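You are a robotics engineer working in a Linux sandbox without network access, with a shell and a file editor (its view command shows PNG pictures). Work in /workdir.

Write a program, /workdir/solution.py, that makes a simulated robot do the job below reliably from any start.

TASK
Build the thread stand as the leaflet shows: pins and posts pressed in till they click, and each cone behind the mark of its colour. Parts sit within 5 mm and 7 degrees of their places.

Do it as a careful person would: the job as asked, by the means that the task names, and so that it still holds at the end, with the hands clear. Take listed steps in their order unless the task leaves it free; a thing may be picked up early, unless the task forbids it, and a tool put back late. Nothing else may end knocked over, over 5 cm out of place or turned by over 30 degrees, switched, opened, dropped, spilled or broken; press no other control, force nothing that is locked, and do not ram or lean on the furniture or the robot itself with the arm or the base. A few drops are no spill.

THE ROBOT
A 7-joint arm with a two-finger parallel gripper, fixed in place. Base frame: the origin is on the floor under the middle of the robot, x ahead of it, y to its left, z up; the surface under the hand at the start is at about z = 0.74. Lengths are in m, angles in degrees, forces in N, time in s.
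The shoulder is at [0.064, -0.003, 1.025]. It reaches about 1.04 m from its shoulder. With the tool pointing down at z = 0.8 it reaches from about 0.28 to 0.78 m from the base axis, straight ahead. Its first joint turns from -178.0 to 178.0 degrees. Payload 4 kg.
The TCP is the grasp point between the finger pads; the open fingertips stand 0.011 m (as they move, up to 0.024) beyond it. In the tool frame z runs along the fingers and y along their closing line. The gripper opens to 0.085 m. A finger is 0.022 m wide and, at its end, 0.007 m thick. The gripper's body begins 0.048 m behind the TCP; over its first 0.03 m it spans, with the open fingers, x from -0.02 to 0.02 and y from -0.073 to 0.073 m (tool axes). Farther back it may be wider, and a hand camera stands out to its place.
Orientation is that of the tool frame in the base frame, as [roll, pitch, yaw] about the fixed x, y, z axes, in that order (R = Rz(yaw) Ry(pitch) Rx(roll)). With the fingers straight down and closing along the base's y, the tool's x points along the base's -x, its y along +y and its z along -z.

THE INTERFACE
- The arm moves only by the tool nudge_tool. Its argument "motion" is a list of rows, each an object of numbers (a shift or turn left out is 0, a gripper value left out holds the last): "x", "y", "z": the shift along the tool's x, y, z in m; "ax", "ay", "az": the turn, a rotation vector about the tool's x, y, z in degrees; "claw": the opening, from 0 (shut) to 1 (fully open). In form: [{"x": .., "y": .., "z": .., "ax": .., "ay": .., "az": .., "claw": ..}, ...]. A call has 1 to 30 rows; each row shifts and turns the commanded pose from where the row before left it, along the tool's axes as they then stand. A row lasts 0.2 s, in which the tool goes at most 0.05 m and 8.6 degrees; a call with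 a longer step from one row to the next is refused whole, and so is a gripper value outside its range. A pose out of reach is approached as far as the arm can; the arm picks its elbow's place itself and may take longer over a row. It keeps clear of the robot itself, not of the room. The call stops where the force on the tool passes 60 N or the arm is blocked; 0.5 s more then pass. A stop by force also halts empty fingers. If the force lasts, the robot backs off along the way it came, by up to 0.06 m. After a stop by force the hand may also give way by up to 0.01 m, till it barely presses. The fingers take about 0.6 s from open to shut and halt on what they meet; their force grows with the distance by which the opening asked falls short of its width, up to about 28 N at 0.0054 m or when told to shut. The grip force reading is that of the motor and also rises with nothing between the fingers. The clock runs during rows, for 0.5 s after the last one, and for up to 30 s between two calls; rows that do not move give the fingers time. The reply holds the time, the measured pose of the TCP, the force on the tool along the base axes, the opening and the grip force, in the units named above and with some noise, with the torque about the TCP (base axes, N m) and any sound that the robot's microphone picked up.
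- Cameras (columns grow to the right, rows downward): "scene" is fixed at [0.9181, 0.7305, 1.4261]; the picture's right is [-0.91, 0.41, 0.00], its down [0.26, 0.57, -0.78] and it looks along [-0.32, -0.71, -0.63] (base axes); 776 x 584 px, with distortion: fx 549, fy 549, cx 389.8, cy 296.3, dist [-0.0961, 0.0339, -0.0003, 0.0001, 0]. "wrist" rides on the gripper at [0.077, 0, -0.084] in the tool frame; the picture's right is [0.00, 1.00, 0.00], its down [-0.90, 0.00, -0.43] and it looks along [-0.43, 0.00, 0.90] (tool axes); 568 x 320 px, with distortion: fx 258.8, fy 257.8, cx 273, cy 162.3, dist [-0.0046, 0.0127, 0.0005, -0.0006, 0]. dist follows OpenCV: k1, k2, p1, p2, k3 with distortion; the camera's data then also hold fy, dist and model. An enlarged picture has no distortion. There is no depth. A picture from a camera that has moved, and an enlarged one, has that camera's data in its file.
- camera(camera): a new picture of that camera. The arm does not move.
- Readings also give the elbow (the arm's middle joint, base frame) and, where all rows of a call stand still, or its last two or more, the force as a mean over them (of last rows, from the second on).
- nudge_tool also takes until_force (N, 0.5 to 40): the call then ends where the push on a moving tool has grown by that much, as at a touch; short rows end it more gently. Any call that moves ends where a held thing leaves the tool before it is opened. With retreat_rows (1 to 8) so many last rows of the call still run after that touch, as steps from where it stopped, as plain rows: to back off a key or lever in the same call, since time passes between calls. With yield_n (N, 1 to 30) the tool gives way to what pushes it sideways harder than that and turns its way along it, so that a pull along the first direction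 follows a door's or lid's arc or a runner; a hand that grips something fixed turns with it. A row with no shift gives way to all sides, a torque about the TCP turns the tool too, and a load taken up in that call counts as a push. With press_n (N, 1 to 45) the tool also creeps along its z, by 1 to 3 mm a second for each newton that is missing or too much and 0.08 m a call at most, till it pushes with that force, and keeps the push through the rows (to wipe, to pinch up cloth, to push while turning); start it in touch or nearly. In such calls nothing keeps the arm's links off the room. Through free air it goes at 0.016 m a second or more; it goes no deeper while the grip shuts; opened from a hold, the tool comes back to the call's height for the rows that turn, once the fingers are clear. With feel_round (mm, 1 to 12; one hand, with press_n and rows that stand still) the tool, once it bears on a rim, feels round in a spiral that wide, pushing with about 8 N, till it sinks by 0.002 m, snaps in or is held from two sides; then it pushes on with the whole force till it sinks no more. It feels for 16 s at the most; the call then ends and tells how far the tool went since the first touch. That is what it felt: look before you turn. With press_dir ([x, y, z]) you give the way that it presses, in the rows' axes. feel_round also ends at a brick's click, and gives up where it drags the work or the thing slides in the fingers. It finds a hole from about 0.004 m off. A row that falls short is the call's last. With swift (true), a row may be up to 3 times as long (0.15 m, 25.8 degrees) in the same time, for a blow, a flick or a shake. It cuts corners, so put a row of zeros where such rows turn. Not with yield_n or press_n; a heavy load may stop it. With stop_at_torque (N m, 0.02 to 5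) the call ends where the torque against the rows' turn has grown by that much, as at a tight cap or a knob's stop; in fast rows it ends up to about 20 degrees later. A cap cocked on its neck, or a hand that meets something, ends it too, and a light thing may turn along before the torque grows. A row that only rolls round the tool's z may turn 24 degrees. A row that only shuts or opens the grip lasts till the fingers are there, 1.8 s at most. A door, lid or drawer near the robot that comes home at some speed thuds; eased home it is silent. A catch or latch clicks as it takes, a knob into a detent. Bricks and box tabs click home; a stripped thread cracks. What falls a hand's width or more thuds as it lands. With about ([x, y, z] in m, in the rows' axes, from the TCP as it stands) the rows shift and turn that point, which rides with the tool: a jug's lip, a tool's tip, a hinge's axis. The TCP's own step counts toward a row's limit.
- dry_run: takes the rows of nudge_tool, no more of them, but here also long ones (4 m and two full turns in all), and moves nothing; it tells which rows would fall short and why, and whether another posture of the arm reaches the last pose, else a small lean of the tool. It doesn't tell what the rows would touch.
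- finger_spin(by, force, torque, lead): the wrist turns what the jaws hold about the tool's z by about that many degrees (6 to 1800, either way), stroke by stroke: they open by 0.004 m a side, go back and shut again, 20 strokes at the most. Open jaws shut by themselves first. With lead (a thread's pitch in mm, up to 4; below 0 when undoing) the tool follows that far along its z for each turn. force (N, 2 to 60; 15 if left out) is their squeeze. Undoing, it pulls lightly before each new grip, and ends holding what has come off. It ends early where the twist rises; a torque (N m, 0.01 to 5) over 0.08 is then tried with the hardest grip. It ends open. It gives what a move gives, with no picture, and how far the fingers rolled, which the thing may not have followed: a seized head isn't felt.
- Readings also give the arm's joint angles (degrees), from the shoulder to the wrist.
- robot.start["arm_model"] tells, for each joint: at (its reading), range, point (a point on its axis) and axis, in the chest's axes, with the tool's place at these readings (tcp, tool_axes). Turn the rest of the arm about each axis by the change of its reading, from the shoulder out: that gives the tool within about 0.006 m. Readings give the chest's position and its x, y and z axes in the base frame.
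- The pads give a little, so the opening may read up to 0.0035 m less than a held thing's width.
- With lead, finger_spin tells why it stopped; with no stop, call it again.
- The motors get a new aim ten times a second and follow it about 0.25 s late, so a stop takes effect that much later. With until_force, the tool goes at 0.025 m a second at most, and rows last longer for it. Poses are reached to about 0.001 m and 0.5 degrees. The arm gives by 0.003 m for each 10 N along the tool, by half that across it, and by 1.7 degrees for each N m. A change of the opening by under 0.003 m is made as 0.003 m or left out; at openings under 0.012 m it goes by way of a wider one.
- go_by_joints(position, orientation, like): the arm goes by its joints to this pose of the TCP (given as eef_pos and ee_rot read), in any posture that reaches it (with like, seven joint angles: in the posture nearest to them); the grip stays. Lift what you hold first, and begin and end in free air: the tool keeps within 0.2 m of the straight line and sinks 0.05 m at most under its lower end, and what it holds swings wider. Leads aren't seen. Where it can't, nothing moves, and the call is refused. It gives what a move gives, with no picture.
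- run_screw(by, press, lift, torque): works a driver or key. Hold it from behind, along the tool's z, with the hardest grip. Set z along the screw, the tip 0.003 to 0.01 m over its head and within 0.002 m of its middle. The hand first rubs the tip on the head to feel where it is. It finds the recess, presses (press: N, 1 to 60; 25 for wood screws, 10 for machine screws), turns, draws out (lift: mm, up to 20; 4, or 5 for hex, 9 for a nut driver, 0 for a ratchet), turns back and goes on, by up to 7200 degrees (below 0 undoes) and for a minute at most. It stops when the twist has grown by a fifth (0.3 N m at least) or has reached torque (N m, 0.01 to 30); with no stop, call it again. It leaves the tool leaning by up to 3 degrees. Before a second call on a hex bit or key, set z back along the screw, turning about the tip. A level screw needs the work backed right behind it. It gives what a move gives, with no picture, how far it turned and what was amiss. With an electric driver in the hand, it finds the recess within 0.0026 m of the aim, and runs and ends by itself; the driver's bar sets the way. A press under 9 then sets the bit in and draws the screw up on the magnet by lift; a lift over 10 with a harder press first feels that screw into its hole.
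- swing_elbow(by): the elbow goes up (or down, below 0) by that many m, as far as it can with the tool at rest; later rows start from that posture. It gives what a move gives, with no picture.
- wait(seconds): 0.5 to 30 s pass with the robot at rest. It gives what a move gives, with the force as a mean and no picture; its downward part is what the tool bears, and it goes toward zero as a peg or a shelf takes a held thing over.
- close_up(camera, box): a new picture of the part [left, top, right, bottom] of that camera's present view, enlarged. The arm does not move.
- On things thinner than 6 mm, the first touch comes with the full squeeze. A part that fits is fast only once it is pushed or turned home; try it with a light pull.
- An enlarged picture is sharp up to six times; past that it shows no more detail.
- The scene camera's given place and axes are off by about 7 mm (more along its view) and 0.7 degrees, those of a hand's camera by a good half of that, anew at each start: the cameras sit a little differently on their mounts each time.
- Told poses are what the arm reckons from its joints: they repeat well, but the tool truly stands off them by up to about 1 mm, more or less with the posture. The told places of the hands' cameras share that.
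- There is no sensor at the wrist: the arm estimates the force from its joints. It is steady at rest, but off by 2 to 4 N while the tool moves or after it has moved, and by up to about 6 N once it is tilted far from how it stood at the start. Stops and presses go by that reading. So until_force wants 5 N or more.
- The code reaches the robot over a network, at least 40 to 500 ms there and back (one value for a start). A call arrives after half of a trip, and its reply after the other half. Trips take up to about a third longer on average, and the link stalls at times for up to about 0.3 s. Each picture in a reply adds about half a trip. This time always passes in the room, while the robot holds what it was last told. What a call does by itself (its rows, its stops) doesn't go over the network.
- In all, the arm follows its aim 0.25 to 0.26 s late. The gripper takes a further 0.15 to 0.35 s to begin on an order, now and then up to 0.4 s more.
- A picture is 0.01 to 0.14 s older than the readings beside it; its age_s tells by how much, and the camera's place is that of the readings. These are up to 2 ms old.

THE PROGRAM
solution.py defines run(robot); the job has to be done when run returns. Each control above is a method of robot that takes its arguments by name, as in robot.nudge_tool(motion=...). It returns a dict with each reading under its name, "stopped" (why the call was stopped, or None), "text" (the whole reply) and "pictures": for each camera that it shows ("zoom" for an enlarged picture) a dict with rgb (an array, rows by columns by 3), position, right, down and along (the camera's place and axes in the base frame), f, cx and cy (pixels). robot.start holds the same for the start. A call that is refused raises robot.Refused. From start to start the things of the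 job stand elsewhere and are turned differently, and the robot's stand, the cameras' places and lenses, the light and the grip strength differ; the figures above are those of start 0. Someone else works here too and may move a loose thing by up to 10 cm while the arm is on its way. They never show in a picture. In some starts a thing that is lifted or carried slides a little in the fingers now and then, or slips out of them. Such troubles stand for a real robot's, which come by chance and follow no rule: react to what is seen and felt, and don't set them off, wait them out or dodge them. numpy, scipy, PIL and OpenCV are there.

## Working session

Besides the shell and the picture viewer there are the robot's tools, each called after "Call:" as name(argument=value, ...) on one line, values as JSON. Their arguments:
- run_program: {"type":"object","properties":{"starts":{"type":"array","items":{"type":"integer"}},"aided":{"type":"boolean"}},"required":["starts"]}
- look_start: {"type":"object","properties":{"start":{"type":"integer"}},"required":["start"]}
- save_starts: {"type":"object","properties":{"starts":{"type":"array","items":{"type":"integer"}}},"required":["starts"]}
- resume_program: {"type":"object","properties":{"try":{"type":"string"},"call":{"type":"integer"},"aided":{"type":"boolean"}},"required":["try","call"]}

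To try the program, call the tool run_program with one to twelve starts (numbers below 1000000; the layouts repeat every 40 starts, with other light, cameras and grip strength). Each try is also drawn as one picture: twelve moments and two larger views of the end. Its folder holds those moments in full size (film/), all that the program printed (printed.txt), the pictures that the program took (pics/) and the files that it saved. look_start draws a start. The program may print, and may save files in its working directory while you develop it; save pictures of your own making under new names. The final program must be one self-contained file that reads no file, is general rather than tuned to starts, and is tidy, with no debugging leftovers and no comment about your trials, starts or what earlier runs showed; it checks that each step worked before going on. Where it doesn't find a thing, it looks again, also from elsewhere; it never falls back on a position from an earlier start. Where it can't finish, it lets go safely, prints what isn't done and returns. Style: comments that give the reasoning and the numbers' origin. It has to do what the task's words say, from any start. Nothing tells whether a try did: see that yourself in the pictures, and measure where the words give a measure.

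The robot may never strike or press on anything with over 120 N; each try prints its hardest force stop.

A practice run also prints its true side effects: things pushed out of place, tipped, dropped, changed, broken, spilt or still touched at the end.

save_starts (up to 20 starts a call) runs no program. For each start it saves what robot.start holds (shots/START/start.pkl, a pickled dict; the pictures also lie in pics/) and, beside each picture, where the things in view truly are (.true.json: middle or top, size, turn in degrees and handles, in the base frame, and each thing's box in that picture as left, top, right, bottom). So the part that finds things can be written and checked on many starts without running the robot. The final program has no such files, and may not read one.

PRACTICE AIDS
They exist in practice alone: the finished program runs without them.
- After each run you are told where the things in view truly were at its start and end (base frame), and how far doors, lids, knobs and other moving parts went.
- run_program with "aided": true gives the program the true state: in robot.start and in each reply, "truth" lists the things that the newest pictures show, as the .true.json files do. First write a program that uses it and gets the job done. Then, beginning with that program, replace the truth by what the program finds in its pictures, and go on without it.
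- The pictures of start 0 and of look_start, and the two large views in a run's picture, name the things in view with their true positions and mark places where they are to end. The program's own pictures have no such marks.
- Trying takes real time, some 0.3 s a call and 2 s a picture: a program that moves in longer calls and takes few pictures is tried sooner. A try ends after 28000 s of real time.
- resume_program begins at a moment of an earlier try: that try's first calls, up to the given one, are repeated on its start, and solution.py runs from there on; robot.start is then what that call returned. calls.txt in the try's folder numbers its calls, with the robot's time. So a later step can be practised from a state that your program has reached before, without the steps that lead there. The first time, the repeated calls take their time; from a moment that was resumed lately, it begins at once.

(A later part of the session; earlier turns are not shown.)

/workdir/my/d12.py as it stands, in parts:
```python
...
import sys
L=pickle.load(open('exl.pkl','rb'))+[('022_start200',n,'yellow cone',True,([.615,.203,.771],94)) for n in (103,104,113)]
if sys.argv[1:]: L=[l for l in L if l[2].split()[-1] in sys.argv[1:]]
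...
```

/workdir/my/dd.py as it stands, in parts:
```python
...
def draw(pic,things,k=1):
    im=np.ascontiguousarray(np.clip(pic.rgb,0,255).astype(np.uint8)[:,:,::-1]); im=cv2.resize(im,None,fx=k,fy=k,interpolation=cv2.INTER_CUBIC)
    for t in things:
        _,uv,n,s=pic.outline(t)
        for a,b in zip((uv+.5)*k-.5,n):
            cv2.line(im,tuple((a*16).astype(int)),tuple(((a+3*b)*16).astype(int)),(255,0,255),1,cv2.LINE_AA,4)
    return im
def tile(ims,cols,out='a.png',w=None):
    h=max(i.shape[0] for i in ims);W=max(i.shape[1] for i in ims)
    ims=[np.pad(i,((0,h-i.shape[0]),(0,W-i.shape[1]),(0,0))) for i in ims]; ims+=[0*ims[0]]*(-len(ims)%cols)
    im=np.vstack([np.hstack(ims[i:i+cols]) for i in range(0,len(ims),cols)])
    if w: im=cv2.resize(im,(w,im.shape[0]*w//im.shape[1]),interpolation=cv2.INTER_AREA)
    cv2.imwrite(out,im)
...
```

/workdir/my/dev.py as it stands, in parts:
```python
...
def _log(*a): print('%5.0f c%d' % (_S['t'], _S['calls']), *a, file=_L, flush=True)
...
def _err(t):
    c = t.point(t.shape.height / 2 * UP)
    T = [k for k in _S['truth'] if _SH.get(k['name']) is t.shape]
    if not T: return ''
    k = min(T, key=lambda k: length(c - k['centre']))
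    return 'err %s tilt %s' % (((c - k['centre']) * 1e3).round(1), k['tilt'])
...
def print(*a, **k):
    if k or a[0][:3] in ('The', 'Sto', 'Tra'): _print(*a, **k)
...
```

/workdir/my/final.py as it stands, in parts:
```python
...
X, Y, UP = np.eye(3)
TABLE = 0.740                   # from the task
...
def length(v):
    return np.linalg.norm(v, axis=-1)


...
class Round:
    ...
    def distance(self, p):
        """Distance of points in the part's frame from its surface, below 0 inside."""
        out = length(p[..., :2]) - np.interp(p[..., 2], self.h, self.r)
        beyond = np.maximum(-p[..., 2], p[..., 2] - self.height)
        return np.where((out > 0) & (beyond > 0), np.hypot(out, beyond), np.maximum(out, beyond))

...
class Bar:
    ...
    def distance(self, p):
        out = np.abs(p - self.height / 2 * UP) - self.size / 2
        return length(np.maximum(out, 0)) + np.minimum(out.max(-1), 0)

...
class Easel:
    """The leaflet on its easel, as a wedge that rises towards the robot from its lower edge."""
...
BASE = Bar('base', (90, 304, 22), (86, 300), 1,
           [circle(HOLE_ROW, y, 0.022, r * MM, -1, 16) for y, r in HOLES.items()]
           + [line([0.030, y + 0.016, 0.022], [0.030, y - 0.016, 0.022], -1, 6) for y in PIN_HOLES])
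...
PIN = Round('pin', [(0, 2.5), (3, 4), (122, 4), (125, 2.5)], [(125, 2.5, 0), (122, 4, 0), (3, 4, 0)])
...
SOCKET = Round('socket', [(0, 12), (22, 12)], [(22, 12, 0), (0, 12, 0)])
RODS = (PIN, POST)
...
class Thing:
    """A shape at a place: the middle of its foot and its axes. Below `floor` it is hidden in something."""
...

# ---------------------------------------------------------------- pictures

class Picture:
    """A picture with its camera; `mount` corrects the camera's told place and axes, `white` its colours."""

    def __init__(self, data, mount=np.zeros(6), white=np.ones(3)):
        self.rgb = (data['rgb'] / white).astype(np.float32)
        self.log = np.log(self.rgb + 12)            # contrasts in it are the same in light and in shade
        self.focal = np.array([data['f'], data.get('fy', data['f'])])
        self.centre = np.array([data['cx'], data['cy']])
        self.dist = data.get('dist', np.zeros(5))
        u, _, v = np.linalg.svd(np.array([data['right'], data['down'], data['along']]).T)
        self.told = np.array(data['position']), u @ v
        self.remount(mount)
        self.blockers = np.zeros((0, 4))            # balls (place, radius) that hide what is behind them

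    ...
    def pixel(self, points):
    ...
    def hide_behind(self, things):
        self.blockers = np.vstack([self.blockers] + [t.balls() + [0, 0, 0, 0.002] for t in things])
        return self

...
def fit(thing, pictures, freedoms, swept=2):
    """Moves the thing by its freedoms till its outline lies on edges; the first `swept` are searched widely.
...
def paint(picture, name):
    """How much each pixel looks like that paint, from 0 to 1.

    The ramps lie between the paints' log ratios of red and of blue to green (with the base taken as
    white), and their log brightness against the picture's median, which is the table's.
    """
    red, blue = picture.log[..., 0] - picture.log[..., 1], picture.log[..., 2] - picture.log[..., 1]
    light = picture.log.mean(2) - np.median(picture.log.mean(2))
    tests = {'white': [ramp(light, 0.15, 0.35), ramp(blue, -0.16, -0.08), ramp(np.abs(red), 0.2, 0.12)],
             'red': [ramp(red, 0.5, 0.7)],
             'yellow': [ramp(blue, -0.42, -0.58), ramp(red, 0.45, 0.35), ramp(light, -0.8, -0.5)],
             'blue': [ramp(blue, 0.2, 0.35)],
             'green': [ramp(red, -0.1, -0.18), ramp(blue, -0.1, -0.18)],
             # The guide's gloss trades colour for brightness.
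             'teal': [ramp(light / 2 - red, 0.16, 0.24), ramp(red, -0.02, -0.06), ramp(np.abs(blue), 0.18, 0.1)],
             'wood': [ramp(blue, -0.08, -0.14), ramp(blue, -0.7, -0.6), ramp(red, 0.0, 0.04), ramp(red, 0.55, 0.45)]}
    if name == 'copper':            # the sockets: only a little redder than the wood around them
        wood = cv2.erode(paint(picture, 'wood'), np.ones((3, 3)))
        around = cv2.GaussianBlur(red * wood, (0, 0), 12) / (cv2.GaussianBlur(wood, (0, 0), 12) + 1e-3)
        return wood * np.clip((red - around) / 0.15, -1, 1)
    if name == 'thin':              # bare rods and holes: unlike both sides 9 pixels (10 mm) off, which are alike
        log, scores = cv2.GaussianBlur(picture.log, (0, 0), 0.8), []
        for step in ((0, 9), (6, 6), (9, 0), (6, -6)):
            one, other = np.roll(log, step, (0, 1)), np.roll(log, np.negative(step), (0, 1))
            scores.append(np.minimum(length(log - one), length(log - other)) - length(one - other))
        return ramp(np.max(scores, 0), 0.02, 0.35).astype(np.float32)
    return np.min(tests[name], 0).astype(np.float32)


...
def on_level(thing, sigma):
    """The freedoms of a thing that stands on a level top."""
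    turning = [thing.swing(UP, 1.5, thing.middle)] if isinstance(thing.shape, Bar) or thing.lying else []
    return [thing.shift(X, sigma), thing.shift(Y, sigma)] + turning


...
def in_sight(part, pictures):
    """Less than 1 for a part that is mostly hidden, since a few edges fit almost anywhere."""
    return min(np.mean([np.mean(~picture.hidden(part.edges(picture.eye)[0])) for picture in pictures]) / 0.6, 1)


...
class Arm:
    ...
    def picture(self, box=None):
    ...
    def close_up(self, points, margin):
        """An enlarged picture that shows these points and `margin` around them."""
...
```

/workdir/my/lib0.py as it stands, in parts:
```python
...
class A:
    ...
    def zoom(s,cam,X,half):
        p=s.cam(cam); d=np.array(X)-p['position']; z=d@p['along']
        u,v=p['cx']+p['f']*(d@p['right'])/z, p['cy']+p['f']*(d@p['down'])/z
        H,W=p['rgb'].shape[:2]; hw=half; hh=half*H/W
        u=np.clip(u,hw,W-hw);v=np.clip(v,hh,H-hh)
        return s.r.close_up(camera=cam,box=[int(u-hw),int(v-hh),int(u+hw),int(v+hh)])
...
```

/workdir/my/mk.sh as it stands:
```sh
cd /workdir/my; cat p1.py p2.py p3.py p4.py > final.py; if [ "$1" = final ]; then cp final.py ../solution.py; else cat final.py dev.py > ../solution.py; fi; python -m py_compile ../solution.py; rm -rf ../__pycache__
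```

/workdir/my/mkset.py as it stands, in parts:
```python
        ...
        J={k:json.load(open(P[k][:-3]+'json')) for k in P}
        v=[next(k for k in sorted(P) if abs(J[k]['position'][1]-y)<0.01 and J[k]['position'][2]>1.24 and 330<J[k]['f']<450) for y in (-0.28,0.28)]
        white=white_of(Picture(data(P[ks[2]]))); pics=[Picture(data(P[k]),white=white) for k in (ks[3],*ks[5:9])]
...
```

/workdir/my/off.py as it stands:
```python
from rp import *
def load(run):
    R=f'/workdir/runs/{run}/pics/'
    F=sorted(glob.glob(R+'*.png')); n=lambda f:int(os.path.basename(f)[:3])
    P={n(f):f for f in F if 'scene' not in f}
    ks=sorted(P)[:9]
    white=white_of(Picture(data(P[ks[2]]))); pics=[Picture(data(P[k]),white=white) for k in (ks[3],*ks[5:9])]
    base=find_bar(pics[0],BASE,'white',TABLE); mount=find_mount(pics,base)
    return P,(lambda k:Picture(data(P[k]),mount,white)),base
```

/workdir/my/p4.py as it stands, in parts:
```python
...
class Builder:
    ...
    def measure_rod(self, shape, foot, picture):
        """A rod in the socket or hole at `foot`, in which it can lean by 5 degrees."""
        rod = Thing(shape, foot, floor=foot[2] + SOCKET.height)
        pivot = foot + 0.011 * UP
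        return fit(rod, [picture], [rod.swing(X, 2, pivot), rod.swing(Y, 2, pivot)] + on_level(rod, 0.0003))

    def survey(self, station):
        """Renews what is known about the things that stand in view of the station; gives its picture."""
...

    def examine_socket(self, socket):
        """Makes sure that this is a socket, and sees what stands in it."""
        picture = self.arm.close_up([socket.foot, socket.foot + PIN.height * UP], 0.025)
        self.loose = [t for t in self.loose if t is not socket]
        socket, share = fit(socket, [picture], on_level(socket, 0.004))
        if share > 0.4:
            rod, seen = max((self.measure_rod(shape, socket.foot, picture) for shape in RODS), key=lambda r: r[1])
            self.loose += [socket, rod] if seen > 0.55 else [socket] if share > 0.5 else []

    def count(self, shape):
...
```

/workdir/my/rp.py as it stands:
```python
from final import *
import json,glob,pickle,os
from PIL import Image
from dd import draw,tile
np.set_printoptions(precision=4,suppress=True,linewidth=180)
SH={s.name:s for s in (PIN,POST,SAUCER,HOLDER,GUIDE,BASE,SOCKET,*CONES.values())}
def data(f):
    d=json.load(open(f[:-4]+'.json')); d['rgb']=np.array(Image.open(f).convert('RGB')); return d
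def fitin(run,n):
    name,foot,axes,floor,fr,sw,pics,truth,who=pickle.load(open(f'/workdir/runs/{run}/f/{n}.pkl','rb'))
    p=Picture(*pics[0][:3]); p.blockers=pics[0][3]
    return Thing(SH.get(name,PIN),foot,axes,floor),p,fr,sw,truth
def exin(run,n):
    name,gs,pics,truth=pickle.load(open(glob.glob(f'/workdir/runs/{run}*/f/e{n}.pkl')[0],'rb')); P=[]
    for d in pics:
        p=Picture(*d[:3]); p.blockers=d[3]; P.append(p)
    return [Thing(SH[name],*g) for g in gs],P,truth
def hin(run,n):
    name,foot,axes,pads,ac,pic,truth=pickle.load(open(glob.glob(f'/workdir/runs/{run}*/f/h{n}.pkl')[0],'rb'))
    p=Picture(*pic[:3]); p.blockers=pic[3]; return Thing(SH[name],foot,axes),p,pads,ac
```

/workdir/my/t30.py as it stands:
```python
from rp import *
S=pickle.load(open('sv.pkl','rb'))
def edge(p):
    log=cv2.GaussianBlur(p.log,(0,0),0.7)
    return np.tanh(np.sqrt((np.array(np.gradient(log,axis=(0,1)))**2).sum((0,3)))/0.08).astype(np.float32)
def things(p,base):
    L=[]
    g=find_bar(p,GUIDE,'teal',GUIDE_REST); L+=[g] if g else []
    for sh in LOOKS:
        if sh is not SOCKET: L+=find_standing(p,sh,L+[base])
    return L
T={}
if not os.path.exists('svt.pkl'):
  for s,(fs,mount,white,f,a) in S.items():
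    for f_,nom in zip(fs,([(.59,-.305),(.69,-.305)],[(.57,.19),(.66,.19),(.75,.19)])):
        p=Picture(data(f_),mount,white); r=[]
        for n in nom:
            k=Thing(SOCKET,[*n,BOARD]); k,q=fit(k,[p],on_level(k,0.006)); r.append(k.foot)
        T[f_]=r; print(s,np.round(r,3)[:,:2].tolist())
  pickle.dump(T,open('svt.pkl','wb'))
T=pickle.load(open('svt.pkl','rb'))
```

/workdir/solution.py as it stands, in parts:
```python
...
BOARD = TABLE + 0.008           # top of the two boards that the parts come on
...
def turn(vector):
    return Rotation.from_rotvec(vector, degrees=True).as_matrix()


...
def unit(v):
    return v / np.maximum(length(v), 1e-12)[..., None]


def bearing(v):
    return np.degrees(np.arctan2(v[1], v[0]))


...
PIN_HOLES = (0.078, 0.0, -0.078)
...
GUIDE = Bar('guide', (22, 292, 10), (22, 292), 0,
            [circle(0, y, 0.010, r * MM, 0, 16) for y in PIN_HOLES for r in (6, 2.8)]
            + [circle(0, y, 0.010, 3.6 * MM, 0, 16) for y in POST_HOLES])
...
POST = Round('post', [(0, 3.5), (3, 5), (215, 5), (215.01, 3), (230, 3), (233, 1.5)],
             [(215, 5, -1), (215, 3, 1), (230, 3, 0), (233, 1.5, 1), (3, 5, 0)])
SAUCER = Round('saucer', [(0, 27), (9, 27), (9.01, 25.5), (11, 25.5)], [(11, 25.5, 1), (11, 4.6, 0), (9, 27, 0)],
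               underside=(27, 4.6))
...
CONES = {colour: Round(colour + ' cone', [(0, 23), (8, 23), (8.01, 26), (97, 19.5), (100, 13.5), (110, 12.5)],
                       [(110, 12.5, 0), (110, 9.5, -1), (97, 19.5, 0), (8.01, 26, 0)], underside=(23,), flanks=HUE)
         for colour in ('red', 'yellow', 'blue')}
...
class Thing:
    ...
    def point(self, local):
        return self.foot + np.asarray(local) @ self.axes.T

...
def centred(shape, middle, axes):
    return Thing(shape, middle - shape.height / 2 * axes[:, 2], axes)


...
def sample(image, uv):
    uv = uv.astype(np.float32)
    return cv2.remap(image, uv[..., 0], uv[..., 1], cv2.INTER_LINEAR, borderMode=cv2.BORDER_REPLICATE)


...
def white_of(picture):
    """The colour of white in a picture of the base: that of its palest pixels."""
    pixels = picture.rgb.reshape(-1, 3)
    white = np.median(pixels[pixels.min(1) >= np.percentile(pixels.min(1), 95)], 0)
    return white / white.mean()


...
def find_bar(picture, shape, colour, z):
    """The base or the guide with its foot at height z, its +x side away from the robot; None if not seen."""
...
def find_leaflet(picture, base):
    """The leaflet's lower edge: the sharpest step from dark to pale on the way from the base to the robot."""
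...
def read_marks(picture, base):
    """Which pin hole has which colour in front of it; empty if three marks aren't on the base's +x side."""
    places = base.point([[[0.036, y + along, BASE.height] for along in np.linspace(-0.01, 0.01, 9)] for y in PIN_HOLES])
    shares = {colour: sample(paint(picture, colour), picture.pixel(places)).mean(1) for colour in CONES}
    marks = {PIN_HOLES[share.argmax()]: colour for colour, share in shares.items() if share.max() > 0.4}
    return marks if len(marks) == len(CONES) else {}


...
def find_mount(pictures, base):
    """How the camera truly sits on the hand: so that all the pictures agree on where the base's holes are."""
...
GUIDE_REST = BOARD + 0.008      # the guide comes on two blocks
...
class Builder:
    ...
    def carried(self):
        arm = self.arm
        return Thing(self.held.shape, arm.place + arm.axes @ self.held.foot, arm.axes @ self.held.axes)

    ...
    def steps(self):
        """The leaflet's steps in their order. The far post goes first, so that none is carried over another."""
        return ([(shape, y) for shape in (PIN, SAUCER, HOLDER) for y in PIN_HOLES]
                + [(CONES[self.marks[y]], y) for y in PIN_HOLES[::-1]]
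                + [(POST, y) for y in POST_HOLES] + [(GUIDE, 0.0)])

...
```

```bash
cd /workdir/my; mkdir -p bak9; cp p?.py final.py bak9/; cat > ed26.py <<'E'
from sub import sub as _s, span
sub = lambda f,a,b: _s(f,(a,b))
sub('p2.py','''    white), and their log brightness against the picture's median, which is the table's.
''','''    white), and their log brightness against the picture's median, which is the table's. That counts as
    165 of 255 at most, since in an overexposed picture white gets no brighter.
''')
sub('p2.py','''    light = picture.log.mean(2) - np.median(picture.log.mean(2))
''','''    light = picture.log.mean(2) - min(np.median(picture.log.mean(2)), np.log(165 + BLACK))
''')
sub('p1.py','''        self.log = np.log(self.rgb + 12)            # contrasts''','''        self.log = np.log(self.rgb + BLACK)         # contrasts''')
sub('p1.py','''# ---------------------------------------------------------------- pictures

''','''# ---------------------------------------------------------------- pictures

BLACK = 12                      # added to pixel values before their log, so that grain in the dark is no contrast


''')
sub('p4.py','''        picture = self.arm.close_up([socket.foot, socket.foot + PIN.height * UP], 0.025)
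        self.loose = [t for t in self.loose if t is not socket]
        socket, share = fit(socket, [picture], on_level(socket, 0.004))
        if share > 0.4:
            rod, seen = max((self.measure_rod(shape, socket.foot, picture) for shape in RODS), key=lambda r: r[1])
            self.loose += [socket, rod] if seen > 0.55 else [socket] if share > 0.5 else []
''','''        picture = self.arm.close_up([guess.foot, guess.foot + PIN.height * UP], 0.045)
        self.loose = [t for t in self.loose if t is not guess]
        # In glare it is often the socket's shadow that has been spotted, up to 30 mm off.
        socket, share = max((fit(guess, [picture], on_level(guess, s)) for s in (0.004, 0.01)), key=lambda r: r[1])
        if share > 0.4 and all(t.distance(socket.middle) > 0.008 for t in self.loose):
            rod, seen = max((self.measure_rod(shape, socket.foot, picture) for shape in RODS), key=lambda r: r[1])
            share *= in_sight(socket, [picture.hide_behind(self.loose)])
            self.loose += [socket, rod] if seen > 0.55 else [socket] if share > 0.5 else []
''')
sub('p4.py','def examine_socket(self, socket):','def examine_socket(self, guess):')
E
python ed26.py; sh mk.sh final; cat > t33.py <<'E'
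from t30 import *
class A: pass
for s,(fs,mount,white,f,a) in S.items():
    R=os.path.dirname(fs[0]); F=sorted(glob.glob(R+'/*zoom.png'))
    b=Builder.__new__(Builder); b.loose=[]; b.built=[]; b.held=None; b.base=Thing(BASE,f,a); b.failed=[]; b.arm=A()
    b.leaflet=Thing(Easel(),[0.485,0,TABLE])
    for f_ in fs:
        i=F.index(f_); Z=[]
        for g in F[i+1:]:
            d=data(g)
            if d['f']<1000: break
            Z.append(d)
        def cu(pts,m):
            ps=[Picture(d,mount,white) for d in Z]
            return min(ps,key=lambda p:length(p.pixel(np.array(pts)).mean(0)-[284,160]))
        b.view_from=lambda s:Picture(data(f_),mount,white); b.arm.close_up=cu
        b.survey(None)
    c={}
    for t in b.loose: c[t.shape.name]=c.get(t.shape.name,0)+1
    want={'guide':1,'saucer':3,'socket':5,'post':2,'pin':3,'holder':3,'red cone':1,'yellow cone':1,'blue cone':1}
    print(s,'ok' if c==want else (c,[t.foot[:2].round(3) for t in b.loose if t.shape is SOCKET]),end='; ')
E
time python t33.py
```

```text
247 ({'saucer': 3, 'holder': 4, 'socket': 5, 'post': 2, 'red cone': 1, 'yellow cone': 1, 'blue cone': 1, 'pin': 3}, [array([ 0.59 , -0.305]), array([ 0.69 , -0.305]), array([0.661, 0.192]), array([0.75 , 0.195]), array([0.571, 0.189])]); 246 ok; 245 ok; 244 ok; 243 ok; 242 ok; 241 ok; 240 ok; 239 ok; 238 ok; 237 ok; 236 ok; 38 ok; 226 ok; 19 ok; 3 ({'guide': 1, 'saucer': 3, 'socket': 4, 'post': 1, 'red cone': 1, 'yellow cone': 1, 'blue cone': 1, 'holder': 3, 'pin': 3}, [array([ 0.689, -0.307]), array([0.75 , 0.187]), array([0.66 , 0.186]), array([0.57 , 0.186])]); 231 ok; 12 ok; 235 ok; 234 ok; 233 ok; 232 ok; 230 ok; 229 ok; 228 ok; 227 ok; 225 ok; 224 ok; 
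real	2m37.802s
user	2m34.292s
sys	0m5.662s
```

View /workdir/runs/045_start241/film.png

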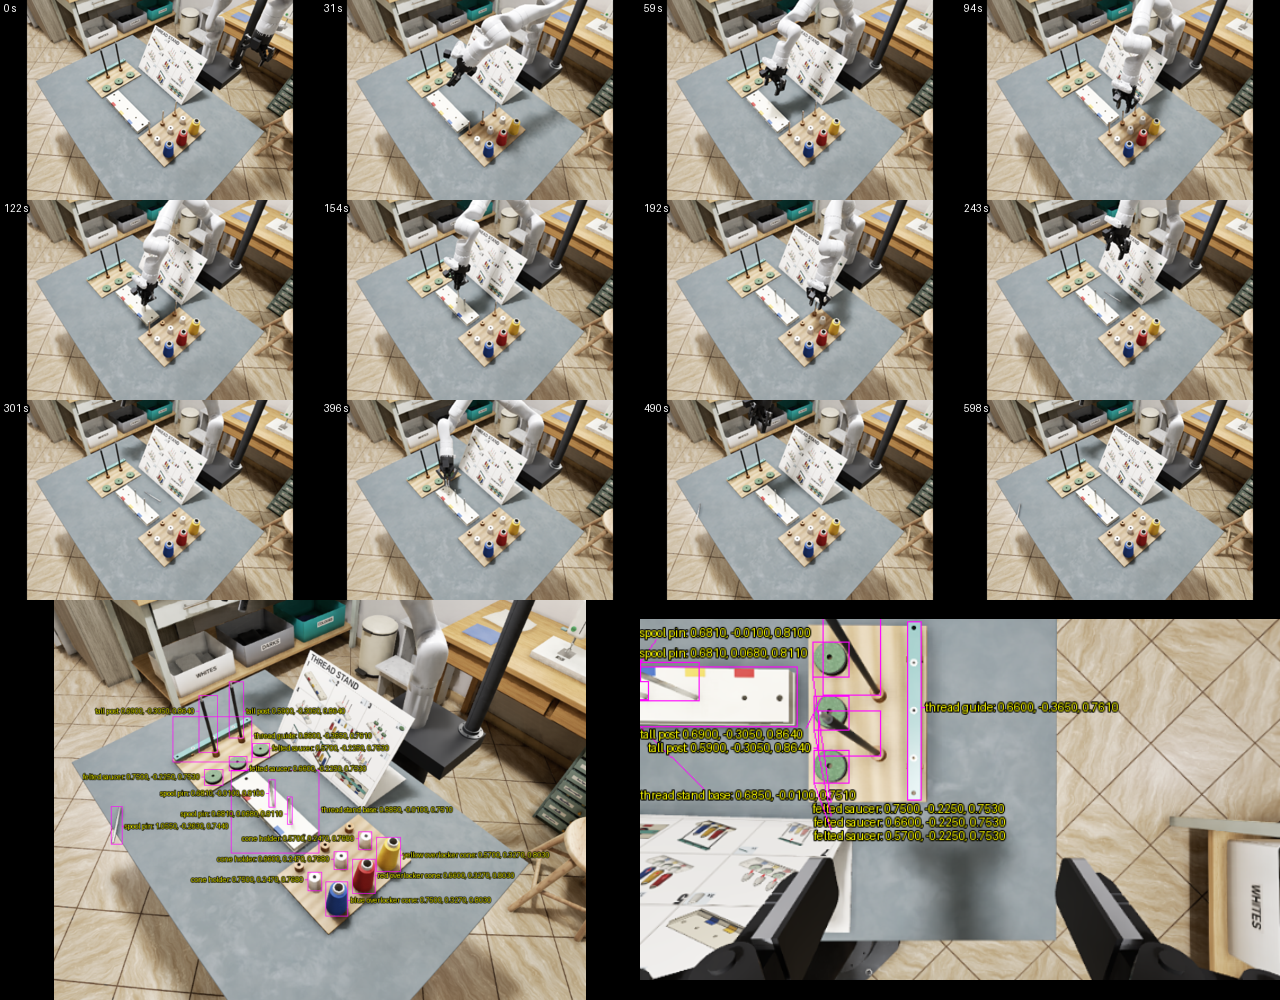

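```bash
cd /workdir/my; cat ../runs/045_start241/printed.txt; awk '$2>185 && $2<215 || $2>360 && $2<430 {printf "%s:%s:%s ", $1,$2,substr($4,1,3)}' ../runs/045_start241/calls.txt; cat > d29.py <<'E'
from off import *
from t30 import S
P,pic,base=load('045_start241')
for k in sorted(P):
    d=json.load(open(P[k][:-3]+'json'))
    if 120<k<300: print(k,np.round(d['position'],3),round(d['f']),end=' | ')
fs,mount,white,f,a=S[3]; p=Picture(data(fs[0]),mount,white); im=paint(p,'copper'); print(fs)
tile([draw(p,[]),np.repeat((im*127+128).astype(np.uint8)[...,None],3,2)],2,'b.png')
E
python d29.py
```

```text
pin: it slipped out of the fingers
pin: it slipped out of the fingers
pin: none was found
Stopped, because the pin is not to be had. Not in place: pin, saucer, saucer, saucer, holder, holder, holder, red cone, yellow cone, blue cone, post, post, guide.
105:185.6:nud 106:186.0:clo 107:187.8:nud 108:188.2:clo 109:192.4:nud 110:194.1:nud 111:196.2:nud 112:197.5:nud 113:199.8:nud 114:201.3:nud 115:203.2:nud 116:205.9:nud 117:206.3:clo 118:207.4:clo 119:208.1:clo 120:209.0:clo 121:209.9:clo 203:360.9:nud 204:362.2:nud 205:363.5:nud 206:364.8:nud 207:366.6:nud 208:368.5:nud 209:369.8:nud 210:370.2:clo 211:372.0:nud 212:373.3:nud 213:374.6:nud 214:375.9:nud 215:377.7:nud 216:379.6:nud 217:380.8:nud 218:381.2:clo 219:383.0:nud 220:384.3:nud 221:385.6:nud 222:386.9:nud 223:388.8:nud 224:390.7:nud 225:392.0:nud 226:392.4:clo 227:394.3:nud 228:395.6:nud 229:396.9:nud 230:398.2:nud 231:400.0:nud 232:401.9:nud 233:403.2:nud 234:403.6:clo 235:405.4:nud 236:406.6:nud 237:407.9:nud 238:409.2:nud 239:411.0:nud 240:412.9:nud 241:414.6:nud 242:416.5:nud 243:420.8:nud 244:425.3:nud 245:425.7:clo 246:429.3:nud 247:429.7:clo 127 [ 0.705 -0.011  1.033] 1522 | 130 [0.62  0.2   1.011] 991 | 132 [0.62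  0.2   1.011] 991 | 143 [ 0.582 -0.001  1.25 ] 386 | 144 [ 0.582 -0.001  1.25 ] 1525 | 145 [ 0.582 -0.001  1.25 ] 1551 | 146 [ 0.582 -0.001  1.25 ] 1347 | 147 [ 0.582 -0.001  1.25 ] 1522 | 150 [ 0.632 -0.358  1.169] 511 | 152 [ 0.598 -0.359  1.167] 511 | 154 [ 0.742 -0.358  1.17 ] 511 | 157 [0.583 0.279 1.249] 386 | 158 [0.582 0.279 1.249] 1548 | 159 [0.582 0.279 1.249] 1520 | 160 [0.582 0.279 1.249] 1369 | 161 [0.582 0.279 1.249] 1522 | 163 [0.599 0.01  1.168] 798 | 166 [0.6   0.003 1.167] 1417 | 168 [0.663 0.146 1.169] 511 | 170 [0.601 0.063 1.167] 798 | 172 [0.601 0.006 1.167] 1417 | 175 [ 0.583 -0.281  1.249] 386 | 176 [ 0.583 -0.281  1.249] 1546 | 177 [ 0.583 -0.281  1.249] 1525 | 178 [ 0.583 -0.281  1.249] 1551 | 180 [ 0.599 -0.004  1.168] 798 | 182 [0.601 0.005 1.167] 1417 | 184 [ 0.596 -0.059  1.168] 803 | 187 [ 0.6   -0.003  1.168] 1417 | 189 [0.663 0.18  1.25 ] 386 | 190 [0.663 0.18  1.249] 1551 | 191 [0.663 0.18  1.249] 1520 | 193 [ 0.663 -0.181  1.249] 386 | 194 [ 0.663 -0.181  1.25 ] 1546 | 197 [0.513 0.42  1.25 ] 386 | 198 [0.513 0.42  1.25 ] 1548 | 199 [0.513 0.42  1.25 ] 1442 | 200 [0.513 0.42  1.25 ] 1546 | 204 [ 0.511 -0.42   1.249] 386 | 207 [0.573 0.025 0.94 ] 445 | 209 [0.573 0.022 0.94 ] 443 | 215 [0.574 0.022 0.915] 364 | 219 [ 0.605 -0.177  0.879] 259 | 220 [ 0.605 -0.177  0.879] 1546 | 221 [ 0.605 -0.177  0.879] 364 | 228 [ 0.576 -0.192  0.874] 366 | 238 [ 0.575 -0.193  0.859] 368 | 246 [ 0.576 -0.193  0.859] 368 | 255 [ 0.579 -0.193  0.86 ] 368 | 263 [ 0.575 -0.19   0.859] 368 | 272 [ 0.574 -0.193  0.86 ] 368 | 284 [ 0.705 -0.089  1.033] 1522 | 286 [ 0.584 -0.001  1.25 ] 386 | 287 [ 0.584 -0.001  1.25 ] 1522 | 288 [ 0.584 -0.001  1.25 ] 1551 | 289 [ 0.584 -0.001  1.25 ] 1347 | 292 [ 0.599 -0.358  1.167] 508 | 294 [ 0.731 -0.349  1.17 ] 511 | 296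 [ 0.653 -0.358  1.17 ] 514 | 298 [ 0.583 -0.281  1.249] 386 | 299 [ 0.583 -0.281  1.249] 1546 | ['/workdir/runs/043_start3/pics/022_zoom.png', '/workdir/runs/043_start3/pics/027_zoom.png']
```

View /workdir/my/b.png

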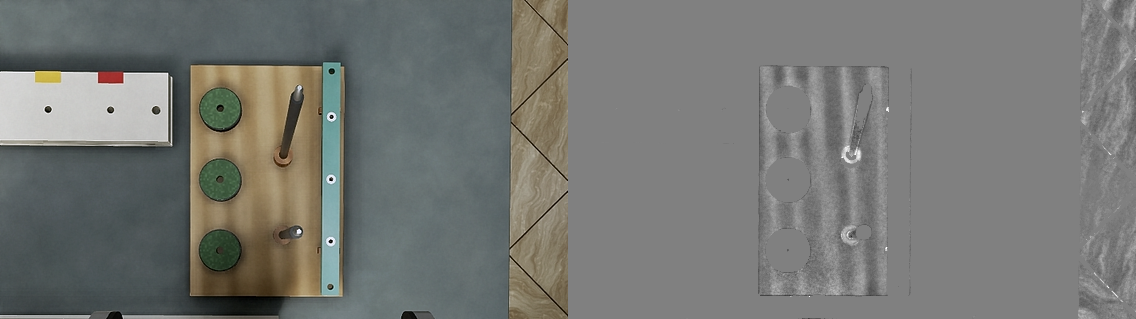

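```bash
cd /workdir/my; cat > d30.py <<'E'
from off import *
P,pic,base=load('045_start241')
tile([draw(pic(k),[]) for k in (209,215,221,228,238,272)],2,'b.png')
E
python d30.py
```

```text
(no output)
```

View /workdir/my/b.png

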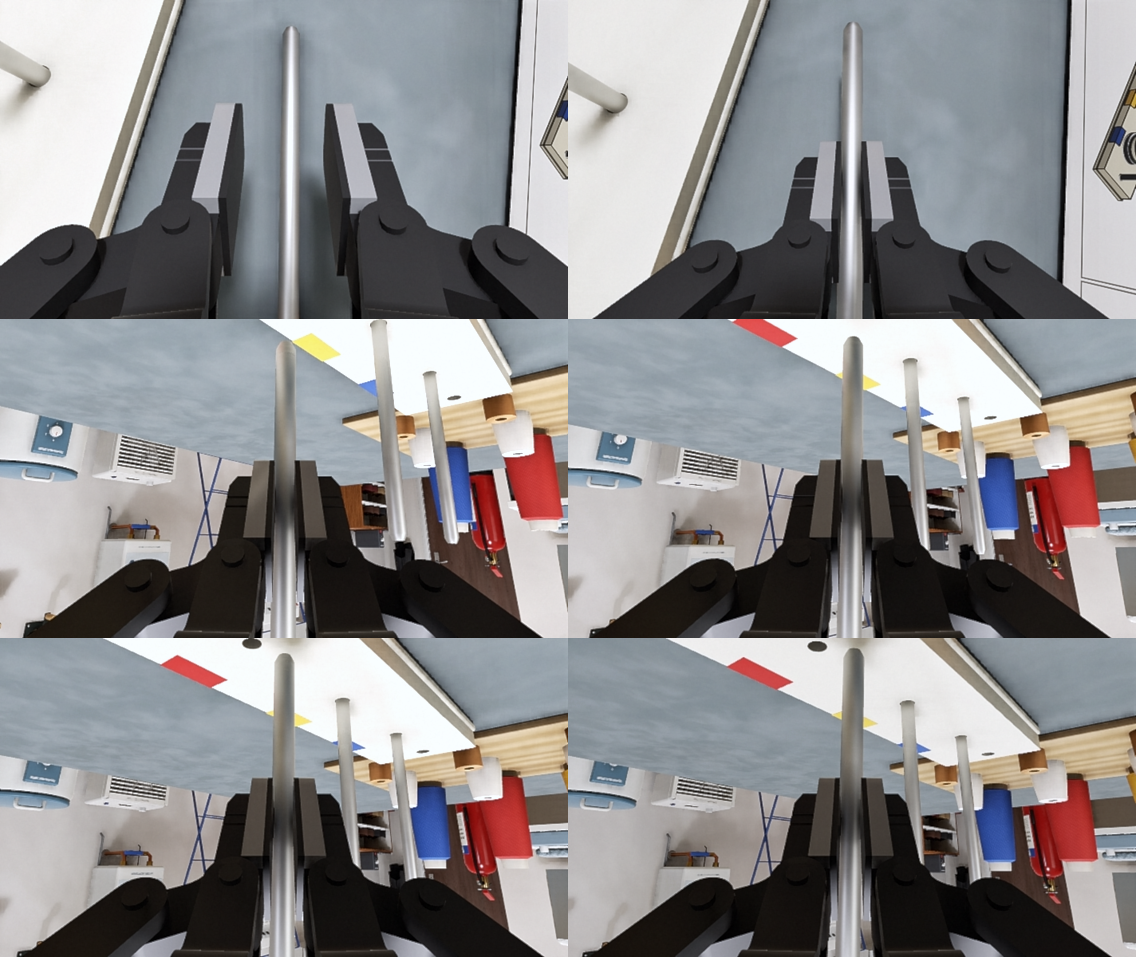

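```bash
cd /workdir/my; cat mk.sh; cat xp5.py; cat dev.py 2>/dev/null | head -120; awk '$2>310 && $2<362 {printf "%s:%s:%s ", $1,$2,substr($4,1,3)}' ../runs/045_start241/calls.txt
```

```text
cd /workdir/my; cat p1.py p2.py p3.py p4.py > final.py; if [ "$1" = final ]; then cp final.py ../solution.py; else cat final.py dev.py > ../solution.py; fi; python -m py_compile ../solution.py; rm -rf ../__pycache__

def _prep(b):
    arm = b.arm; late = arm.robot.start['t'] > 400; _S['b'] = b
    arm.unfold()
    b.base = Thing(BASE, [0.6866 if late else 0.685, -0.0101, TABLE]); b.leaflet = Thing(Easel(), [0.49 if late else 0.494, 0, TABLE])
    arm.mount = np.array([-0.0004, -0.0019, -0.0026, 0.0007, 0.0034, -0.0049] if late else [-0.0008, 0.0012, 0.0025, -0.0022, -0.0013, -0.002])
    b.marks = {-0.078: 'red', 0.0: 'yellow', 0.078: 'blue'}; b.to_do = b.steps()
    for _ in range(8 if late else 4): b.built.append(b.to_do.pop(0))
    arm.white = white_of(b.view_from(STATIONS[0]))
    for s in STATIONS[::-1][:2]: b.survey(s)
    b.views = {s: b.view_from(s) for s in (STATIONS[2], *STATIONS[:2])}
    if not late:
        b.loose.append(centred(SAUCER, np.array([0.653, -0.2065, 0.7535]), turn(180 * X)))
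        b.to_do = b.to_do[:2]
Builder.prepare = _prep


# ======== DEV ONLY ========
import pickle, time, traceback, os, sys
np.set_printoptions(precision=4, suppress=True, linewidth=200)
_L = open('log.txt', 'w'); _S = dict(n=0, truth=[], t=0, pic=0, calls=0)
def _log(*a): print('%5.0f c%d' % (_S['t'], _S['calls']), *a, file=_L, flush=True)
_SH = {'spool pin': PIN, 'tall post': POST, 'felted saucer': SAUCER, 'cone holder': HOLDER, 'thread guide': GUIDE, 'thread stand base': BASE, **{c + ' overlocker cone': s for c, s in CONES.items()}}
class _Spy:
    def __init__(s, r): s.r = r; s.start = r.start; s.Refused = r.Refused
    def __getattr__(s, k):
        def f(**a):
            due = _S.get('drop')
            if due is not None and k == 'nudge_tool' and not a.get('until_force') and _S['t'] + 0.2 * len(a['motion']) > due:
                n = max(int((due - _S['t']) / 0.2), 0); _S['drop'] = None; w = min((_S['b'].arm.width + 0.008) / OPEN, 1)
                rows = a['motion'][:n] + [dict(r, claw=w) for r in a['motion'][n:n + 3]]
                s.r.nudge_tool(motion=rows); o = dict(s.r.nudge_tool(motion=[{'claw': 0}]), stopped='INJECTED: the held thing left the tool'); _S['calls'] += 1
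            else: o = getattr(s.r, k)(**a)
            _S['calls'] += 1
            _S['t'] = o.get('t', _S['t']); _S['truth'] = o.get('truth', _S['truth'])
            _S['j'] = o.get('joint angles', _S.get('j'))
            for th in o.get('truth', []):
                key = th['name']; c = np.array(th['centre']); old = _S.setdefault('pos', {}).setdefault(key, [])
                if not any(length(c - q) < 0.008 for q in old):
                    old.append(c); b = _S.get('b')
                    if _S['calls'] > 25 and (key != 'thread stand base' or _S['calls'] > 37) and not (b and b.held and b.held.shape is _SH.get(key)) and key in _SH: _log('   ~moved', key, c, 'tilt', th['tilt'], 'tcp', b.arm.place if b else '')
            h = [l for l in o['text'].split('\n') if l.startswith('heard')]
            if (o.get('stopped') or h) and 'eef_pos' in o: _log('   .', 'touch' if 'changed by as much' in (o['stopped'] or '') else (o['stopped'] or '')[:90], h or '', o['eef_pos'], 'F', o['contact_force'], 'w', o['width'])
            return o
        return f
def _err(t):
    c = t.point(t.shape.height / 2 * UP)
    T = [k for k in _S['truth'] if _SH.get(k['name']) is t.shape]
    if not T: return ''
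    k = min(T, key=lambda k: length(c - k['centre']))
    return 'err %s tilt %s' % (((c - k['centre']) * 1e3).round(1), k['tilt'])
_fit = fit
def fit(thing, pictures, freedoms, swept=2):
    t, q = _fit(thing, pictures, freedoms, swept); who = sys._getframe(1).f_code.co_name
    if who not in ('find_mount', 'measure_fallen', 'measure_lying_rod', 'near', 'measure_in_hand') and sys._getframe(2).f_code.co_name not in ('find_mount', '<dictcomp>'):
        _S['n'] += 1
        _log(' f%d' % _S['n'], who, t.shape.name, 'q %.2f' % q, t.foot, 'd', ((t.top - thing.top) * 1e3).round(1), 'lean %.1f' % t.lean, _err(t))
        p = pictures[-1]; im = np.ascontiguousarray(np.clip(p.rgb, 0, 255).astype(np.uint8)[:, :, ::-1])
        for u in p.outline(t)[1]: cv2.circle(im, tuple(int(v * 16) for v in u), 10, (255, 0, 255), -1, cv2.LINE_AA, 4)
        os.makedirs('f', exist_ok=True); cv2.imwrite('f/%d.jpg' % _S['n'], im)
        pickle.dump((thing.shape.name, thing.foot, thing.axes, thing.floor, np.array(freedoms), swept, [(p.data, p.mount_, p.white_, p.blockers) for p in pictures[-1:]], _S['truth'], who), open('f/%d.pkl' % _S['n'], 'wb'))
    return t, q
_pi = Picture.__init__
def _pinit(s, data, mount=np.zeros(6), white=np.ones(3)): _pi(s, data, mount, white); s.data, s.mount_, s.white_ = data, mount, white
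Picture.__init__ = _pinit
def _wrap(name, show=lambda b, r: ''):
    f = getattr(Builder, name)
    def g(b, *a, **k):
        t0 = time.process_time(); _S['b'] = b
        try: r = f(b, *a, **k)
        except Trouble as e:
            if not getattr(e, 'seen', 0): _log('!!', name, e, b.arm.place, _S['j']); e.seen = 1
            raise
        _log(name, *[getattr(x, 'name', x) for x in a if not callable(x) and not isinstance(x, (Picture, Thing))][:2], show(b, r), 'cpu %.1f' % (time.process_time() - t0)); return r
    setattr(Builder, name, g)
_wrap('install', lambda b, r: _S['j']); _wrap('calibrate', lambda b, r: (b.arm.mount, b.marks, b.leaflet.foot)); _wrap('draw_base_near', lambda b, r: b.base.foot)
_wrap('survey', lambda b, r: ' '.join('%s(%.0f,%.0f)' % (t.shape.name[:3], *t.foot[:2] * 1e3) for t in b.loose))
_wrap('take', lambda b, r: '%s yaw %.0f t0 %.0f w %.4f %s' % (b.ready, yaw_of(b.arm.axes), np.degrees(np.arctan2(b.held.axes[0, 2], -b.held.axes[2, 2])), b.arm.width, _S['j'])); _wrap('put_down', lambda b, r: (r.middle, round(r.lean), round(yaw_of(b.arm.axes)), _S['j'])); _wrap('look_for', lambda b, r: r and r.middle)
_mh = measure_in_hand
def measure_in_hand(t, p, pads, ac):
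    s, q = _mh(t, p, pads, ac); _S['n'] += 1; d = (s.point(t.local(pads)) - pads) @ np.c_[np.cross(ac, UP), ac, UP] * 1e3; tw = np.degrees(np.arccos(min(1, s.axes[:, 2] @ t.axes[:, 2])))
    _log(' h%d' % _S['n'], 'held', t.shape.name, 'q %.2f' % q, d.round(1), 'twist %.1f' % tw, '~slid' if length(d) > 3.5 or q < .5 else '', _err(s))
    pickle.dump((t.shape.name, t.foot, t.axes, pads, ac, (p.data, p.mount_, p.white_, p.blockers), _S['truth']), open('f/h%d.pkl' % _S['n'], 'wb'))
    im = np.ascontiguousarray(np.clip(p.rgb, 0, 255).astype(np.uint8)[:, :, ::-1])
    for u in p.outline(s)[1]: cv2.circle(im, tuple(int(v * 16) for v in u), 10, (255, 0, 255), -1, cv2.LINE_AA, 4)
    cv2.imwrite('f/%d.jpg' % _S['n'], im)
    return s, q
_ex = Builder.examine; _mf = measure_fallen
def measure_fallen(g, pictures):
    t, q = _mf(g, pictures); _S['ex'].append((q, t, pictures)); return t, q
def _examine(b, guesses):
    _S['ex'] = []; r = _ex(b, guesses); pictures = _S['ex'][-1][2]; _S['n'] += 1
    q, t, _ = max(_S['ex'][len(guesses):] or _S['ex'], key=lambda e: e[0])
    _log(' e%d' % _S['n'], 'examine', t.shape.name, bool(r[1] > .45), ' '.join('%.2f' % e[0] for e in _S['ex'][len(guesses):] or _S['ex']), len(pictures), t.middle, 'lean %.0f' % t.lean, _err(t))
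    pickle.dump((t.shape.name, [(g.foot, g.axes) for g in guesses], [(p.data, p.mount_, p.white_, p.blockers) for p in pictures], _S['truth']), open('f/e%d.pkl' % _S['n'], 'wb'))
    return r
Builder.examine = _examine
_wrap('examine_rod', lambda b, r: r[0] and '%s %.2f %s lean %.0f %s' % (r[1] > .45, r[1], r[0].middle, r[0].lean, _err(r[0])))
_wrap('gauge', lambda b, r: '~slid %s' % b.held.foot); _wrap('insert', lambda b, r: 'yaw %.0f %s' % (bearing(b.arm.axes[:, 0]), _err(b.carried())))
_grip = Arm.grip; _DROPS = {}; _RNG = np.random.default_rng()
def _g(arm, width):
    _grip(arm, width); b = _S.get('b'); _S['drop'] = None
    if width == 0 and b and b.to_do:
        name = b.to_do[0][0].name.split()[-1]; c = _S.setdefault('cnt', {}); c[name] = c.get(name, 0) + 1
        if c[name] in _DROPS.get(name, ()): _S['drop'] = _S['t'] + _RNG.uniform(1.0, 7.0)
Arm.grip = _g
_print = print
def print(*a, **k):
    if k or a[0][:3] in ('The', 'Sto', 'Tra'): _print(*a, **k)
_run = run
def run(robot):
    try: _run(_Spy(robot))
    except Exception: traceback.print_exc(file=_L); _L.flush(); print(traceback.format_exc()[-500:])
173:312.7:swi 174:313.1:clo 175:314.8:nud 176:315.2:clo 177:319.8:nud 178:321.1:nud 179:322.7:nud 180:324.8:nud 181:325.2:clo 182:327.5:nud 183:333.1:nud 184:334.4:nud 185:334.8:cam 186:335.4:clo 187:336.1:clo 188:337.7:nud 189:340.0:nud 190:342.6:nud 191:344.0:nud 192:346.1:nud 193:346.6:clo 194:348.3:nud 195:349.8:nud 196:351.1:nud 197:352.4:nud 198:353.7:nud 199:355.5:nud 200:357.4:nud 201:358.7:nud 202:359.1:clo 203:360.9:nud 
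```

```bash
cd /workdir/my; cat > mkres.py <<'E'
# writes a resume harness from a run's recorded pictures: python mkres.py RUN > xp.py
from off import *
import sys
P,pic,base=load(sys.argv[1]); p=pic(sorted(P)[4]); 
J={k:json.load(open(P[k][:-3]+'json')) for k in P}
ks=sorted(P)[:9]; white=white_of(Picture(data(P[ks[2]]))); pics=[Picture(data(P[k]),white=white) for k in (ks[3],*ks[5:9])]
mount=find_mount(pics,base); lf=find_leaflet(p,base).foot
v=[k for k in sorted(P) if k>30 and abs(J[k]['position'][1])<0.01 and J[k]['position'][2]>1.24 and 330<J[k]['f']<450][0]
q=pic(v); b=find_bar(q,BASE,'white',TABLE)
print(f'''
def _restore(b, n):
    arm = b.arm; _S['b'] = b; _S['t'] = arm.robot.start['t']
    b.base = Thing(BASE, {b.foot.round(5).tolist()}, turn({bearing(b.axes[:,0]):.3f} * UP)); b.leaflet = Thing(Easel(), {lf.round(4).tolist()})
    arm.mount = np.array({mount.round(5).tolist()}); arm.white = np.array({white.astype(float).round(4).tolist()})
    b.marks = {read_marks(q,b)}; b.to_do = b.steps()
    for _ in range(n): b.built.append(b.to_do.pop(0))
    for x in (0.59, 0.69): b.loose += [Thing(SOCKET, [x, -0.305, BOARD]), Thing(POST, [x, -0.305, BOARD], floor=BOARD + 0.022)]
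    for x in (0.57, 0.66, 0.75): b.loose += [Thing(SOCKET, [x, 0.187, BOARD])]
    b.loose.append(Thing(GUIDE, [0.66, -0.365, GUIDE_REST], turn(90 * UP)))''')
E
python mkres.py 045_start241 > xp8.py; cat >> xp8.py <<'E'
def _prep(b):
    _restore(b, 2); arm = b.arm
    for x in (0.57, 0.66, 0.75): b.loose += [Thing(SAUCER, [x, -0.225, BOARD])]
    along = -unit(arm.axes[:, 0] * [1, 1, 0]); m = arm.place + 0.012 * arm.axes[:, 2]; ac = np.cross(UP, along)
    rod = centred(PIN, np.r_[m[:2], TABLE + 0.004] - 0.005 * along, np.c_[ac, np.cross(along, ac), along])
    b.loose.append(rod); b.to_do = b.to_do[:1]
Builder.prepare = _prep
_pi0 = Builder.press_in
def _press(b, y):
    b.arm.picture(); c = b.carried(); _log('   peck foot', c.foot, _err(c), 'off', (b.arm.aim[0] - b.arm.place) * 1e3, [t for t in _S['truth'] if t['name'] == 'spool pin' and length(t['centre'] - c.middle) < 0.02] , [t['centre'] for t in _S['truth'] if 'base' in t['name']])
    return _pi0(b, y)
Builder.press_in = _press
E
cat xp8.py | head -8; sh mk.sh; cat xp8.py >> ../solution.py
```

```text
def _restore(b, n):
    arm = b.arm; _S['b'] = b; _S['t'] = arm.robot.start['t']
    b.base = Thing(BASE, [0.68654, -0.00921, 0.74], turn(0.009 * UP)); b.leaflet = Thing(Easel(), [0.4911, 0.0, 0.74])
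    arm.mount = np.array([-0.00143, -0.00174, 0.0081, 0.00309, 0.0063, -0.00269]); arm.white = np.array([1.0232, 1.0015, 0.9753])
    b.marks = {}; b.to_do = b.steps()
    for _ in range(n): b.built.append(b.to_do.pop(0))
    for x in (0.59, 0.69): b.loose += [Thing(SOCKET, [x, -0.305, BOARD]), Thing(POST, [x, -0.305, BOARD], floor=BOARD + 0.022)]
```

Call:
resume_program(try="045_start241", call=172, aided=true)

```text
start 241: the program ran to its end; ended at 310 s after 1 calls; force stops 0; side effects: none; picture: runs/046_start241/film.png
truly, at the start (base frame, m): thread stand base middle [0.75, -0.01, 0.751], turned 90.0 degrees; felted saucer middle [0.75, -0.225, 0.753], turned 90.0 degrees; cone holder middle [0.75, 0.247, 0.768], turned 90.0 degrees; red overlocker cone middle [0.66, 0.327, 0.803], turned 90.0 degrees; felted saucer middle [0.66, -0.225, 0.753], turned 90.0 degrees; cone holder middle [0.66, 0.247, 0.768], turned 90.0 degrees; yellow overlocker cone middle [0.57, 0.327, 0.803], turned 90.0 degrees; felted saucer middle [0.57, -0.225, 0.753], turned 90.0 degrees; cone holder middle [0.57, 0.247, 0.768], turned 90.0 degrees; blue overlocker cone middle [0.75, 0.327, 0.803], turned 90.0 degrees; thread guide middle [0.66, -0.365, 0.761], turned 180.0 degrees; spool pin middle [0.75, 0.187, 0.81], turned 90.0 degrees; spool pin middle [0.66, 0.187, 0.81], turned 90.0 degrees; spool pin middle [0.57, 0.187, 0.81], turned 90.0 degrees; tall post middle [0.69, -0.305, 0.864], turned 90.0 degrees; tall post middle [0.59, -0.305, 0.864], turned 90.0 degrees
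truly, at the end (base frame, m): thread stand base middle [0.685, -0.01, 0.751], turned 90.0 degrees; felted saucer middle [0.75, -0.225, 0.753], turned 90.0 degrees; cone holder middle [0.75, 0.247, 0.768], turned 90.0 degrees; red overlocker cone middle [0.66, 0.327, 0.803], turned 90.0 degrees; felted saucer middle [0.66, -0.225, 0.753], turned 90.0 degrees; cone holder middle [0.66, 0.247, 0.768], turned 90.0 degrees; yellow overlocker cone middle [0.57, 0.327, 0.803], turned 90.0 degrees; felted saucer middle [0.57, -0.225, 0.753], turned 90.0 degrees; cone holder middle [0.57, 0.247, 0.768], turned 90.0 degrees; blue overlocker cone middle [0.75, 0.327, 0.803], turned 90.0 degrees; thread guide middle [0.66, -0.365, 0.761], turned 180.0 degrees; spool pin middle [0.681, -0.01, 0.811], turned 74.0 degrees; spool pin middle [0.681, 0.068, 0.811], turned 75.0 degrees; spool pin middle [0.575, 0.003, 0.744], turned 11.0 degrees; tall post middle [0.69, -0.305, 0.864], turned 90.0 degrees; tall post middle [0.59, -0.305, 0.864], turned 90.0 degrees
```

```bash
cd /workdir/my; sed -i "s/b.marks = {};/b.marks = {-0.078: 'red', 0.0: 'yellow', 0.078: 'blue'};/; s/np.r_\[m\[:2\], TABLE + 0.004\] - 0.005 \* along/np.array([0.575, 0.003, 0.744])/" xp8.py; sh mk.sh; cat xp8.py >> ../solution.py; python - <<'E'
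from off import *
P,pic,base=load('045_start241')
for k in sorted(P)[3:9]:
    p=pic(k); places = base.point([[[0.036, y + along, BASE.height] for along in np.linspace(-0.01, 0.01, 9)] for y in PIN_HOLES])
    print(k,read_marks(p,base),{c: sample(paint(p, c), p.pixel(places)).mean(1) for c in CONES})
E
```

```text
7 {-0.078: 'red', 0.0: 'yellow', 0.078: 'blue'} {'red': array([0., 0., 1.], dtype=float32), 'yellow': array([0.    , 0.7454, 0.    ], dtype=float32), 'blue': array([1., 0., 0.], dtype=float32)}
8 {} {'red': array([0.    , 0.    , 0.5422], dtype=float32), 'yellow': array([0.    , 0.0259, 0.    ], dtype=float32), 'blue': array([1., 0., 0.], dtype=float32)}
11 {-0.078: 'red', 0.0: 'yellow', 0.078: 'blue'} {'red': array([0.    , 0.    , 0.7929], dtype=float32), 'yellow': array([0.    , 0.4595, 0.    ], dtype=float32), 'blue': array([1., 0., 0.], dtype=float32)}
13 {-0.078: 'red', 0.0: 'yellow', 0.078: 'blue'} {'red': array([0.    , 0.    , 0.5045], dtype=float32), 'yellow': array([0.    , 0.4512, 0.    ], dtype=float32), 'blue': array([1., 0., 0.], dtype=float32)}
16 {} {'red': array([0.    , 0.    , 0.3485], dtype=float32), 'yellow': array([0.    , 0.1867, 0.    ], dtype=float32), 'blue': array([1., 0., 0.], dtype=float32)}
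19 {} {'red': array([0.    , 0.    , 0.0942], dtype=float32), 'yellow': array([0., 0., 0.], dtype=float32), 'blue': array([1., 0., 0.], dtype=float32)}
```

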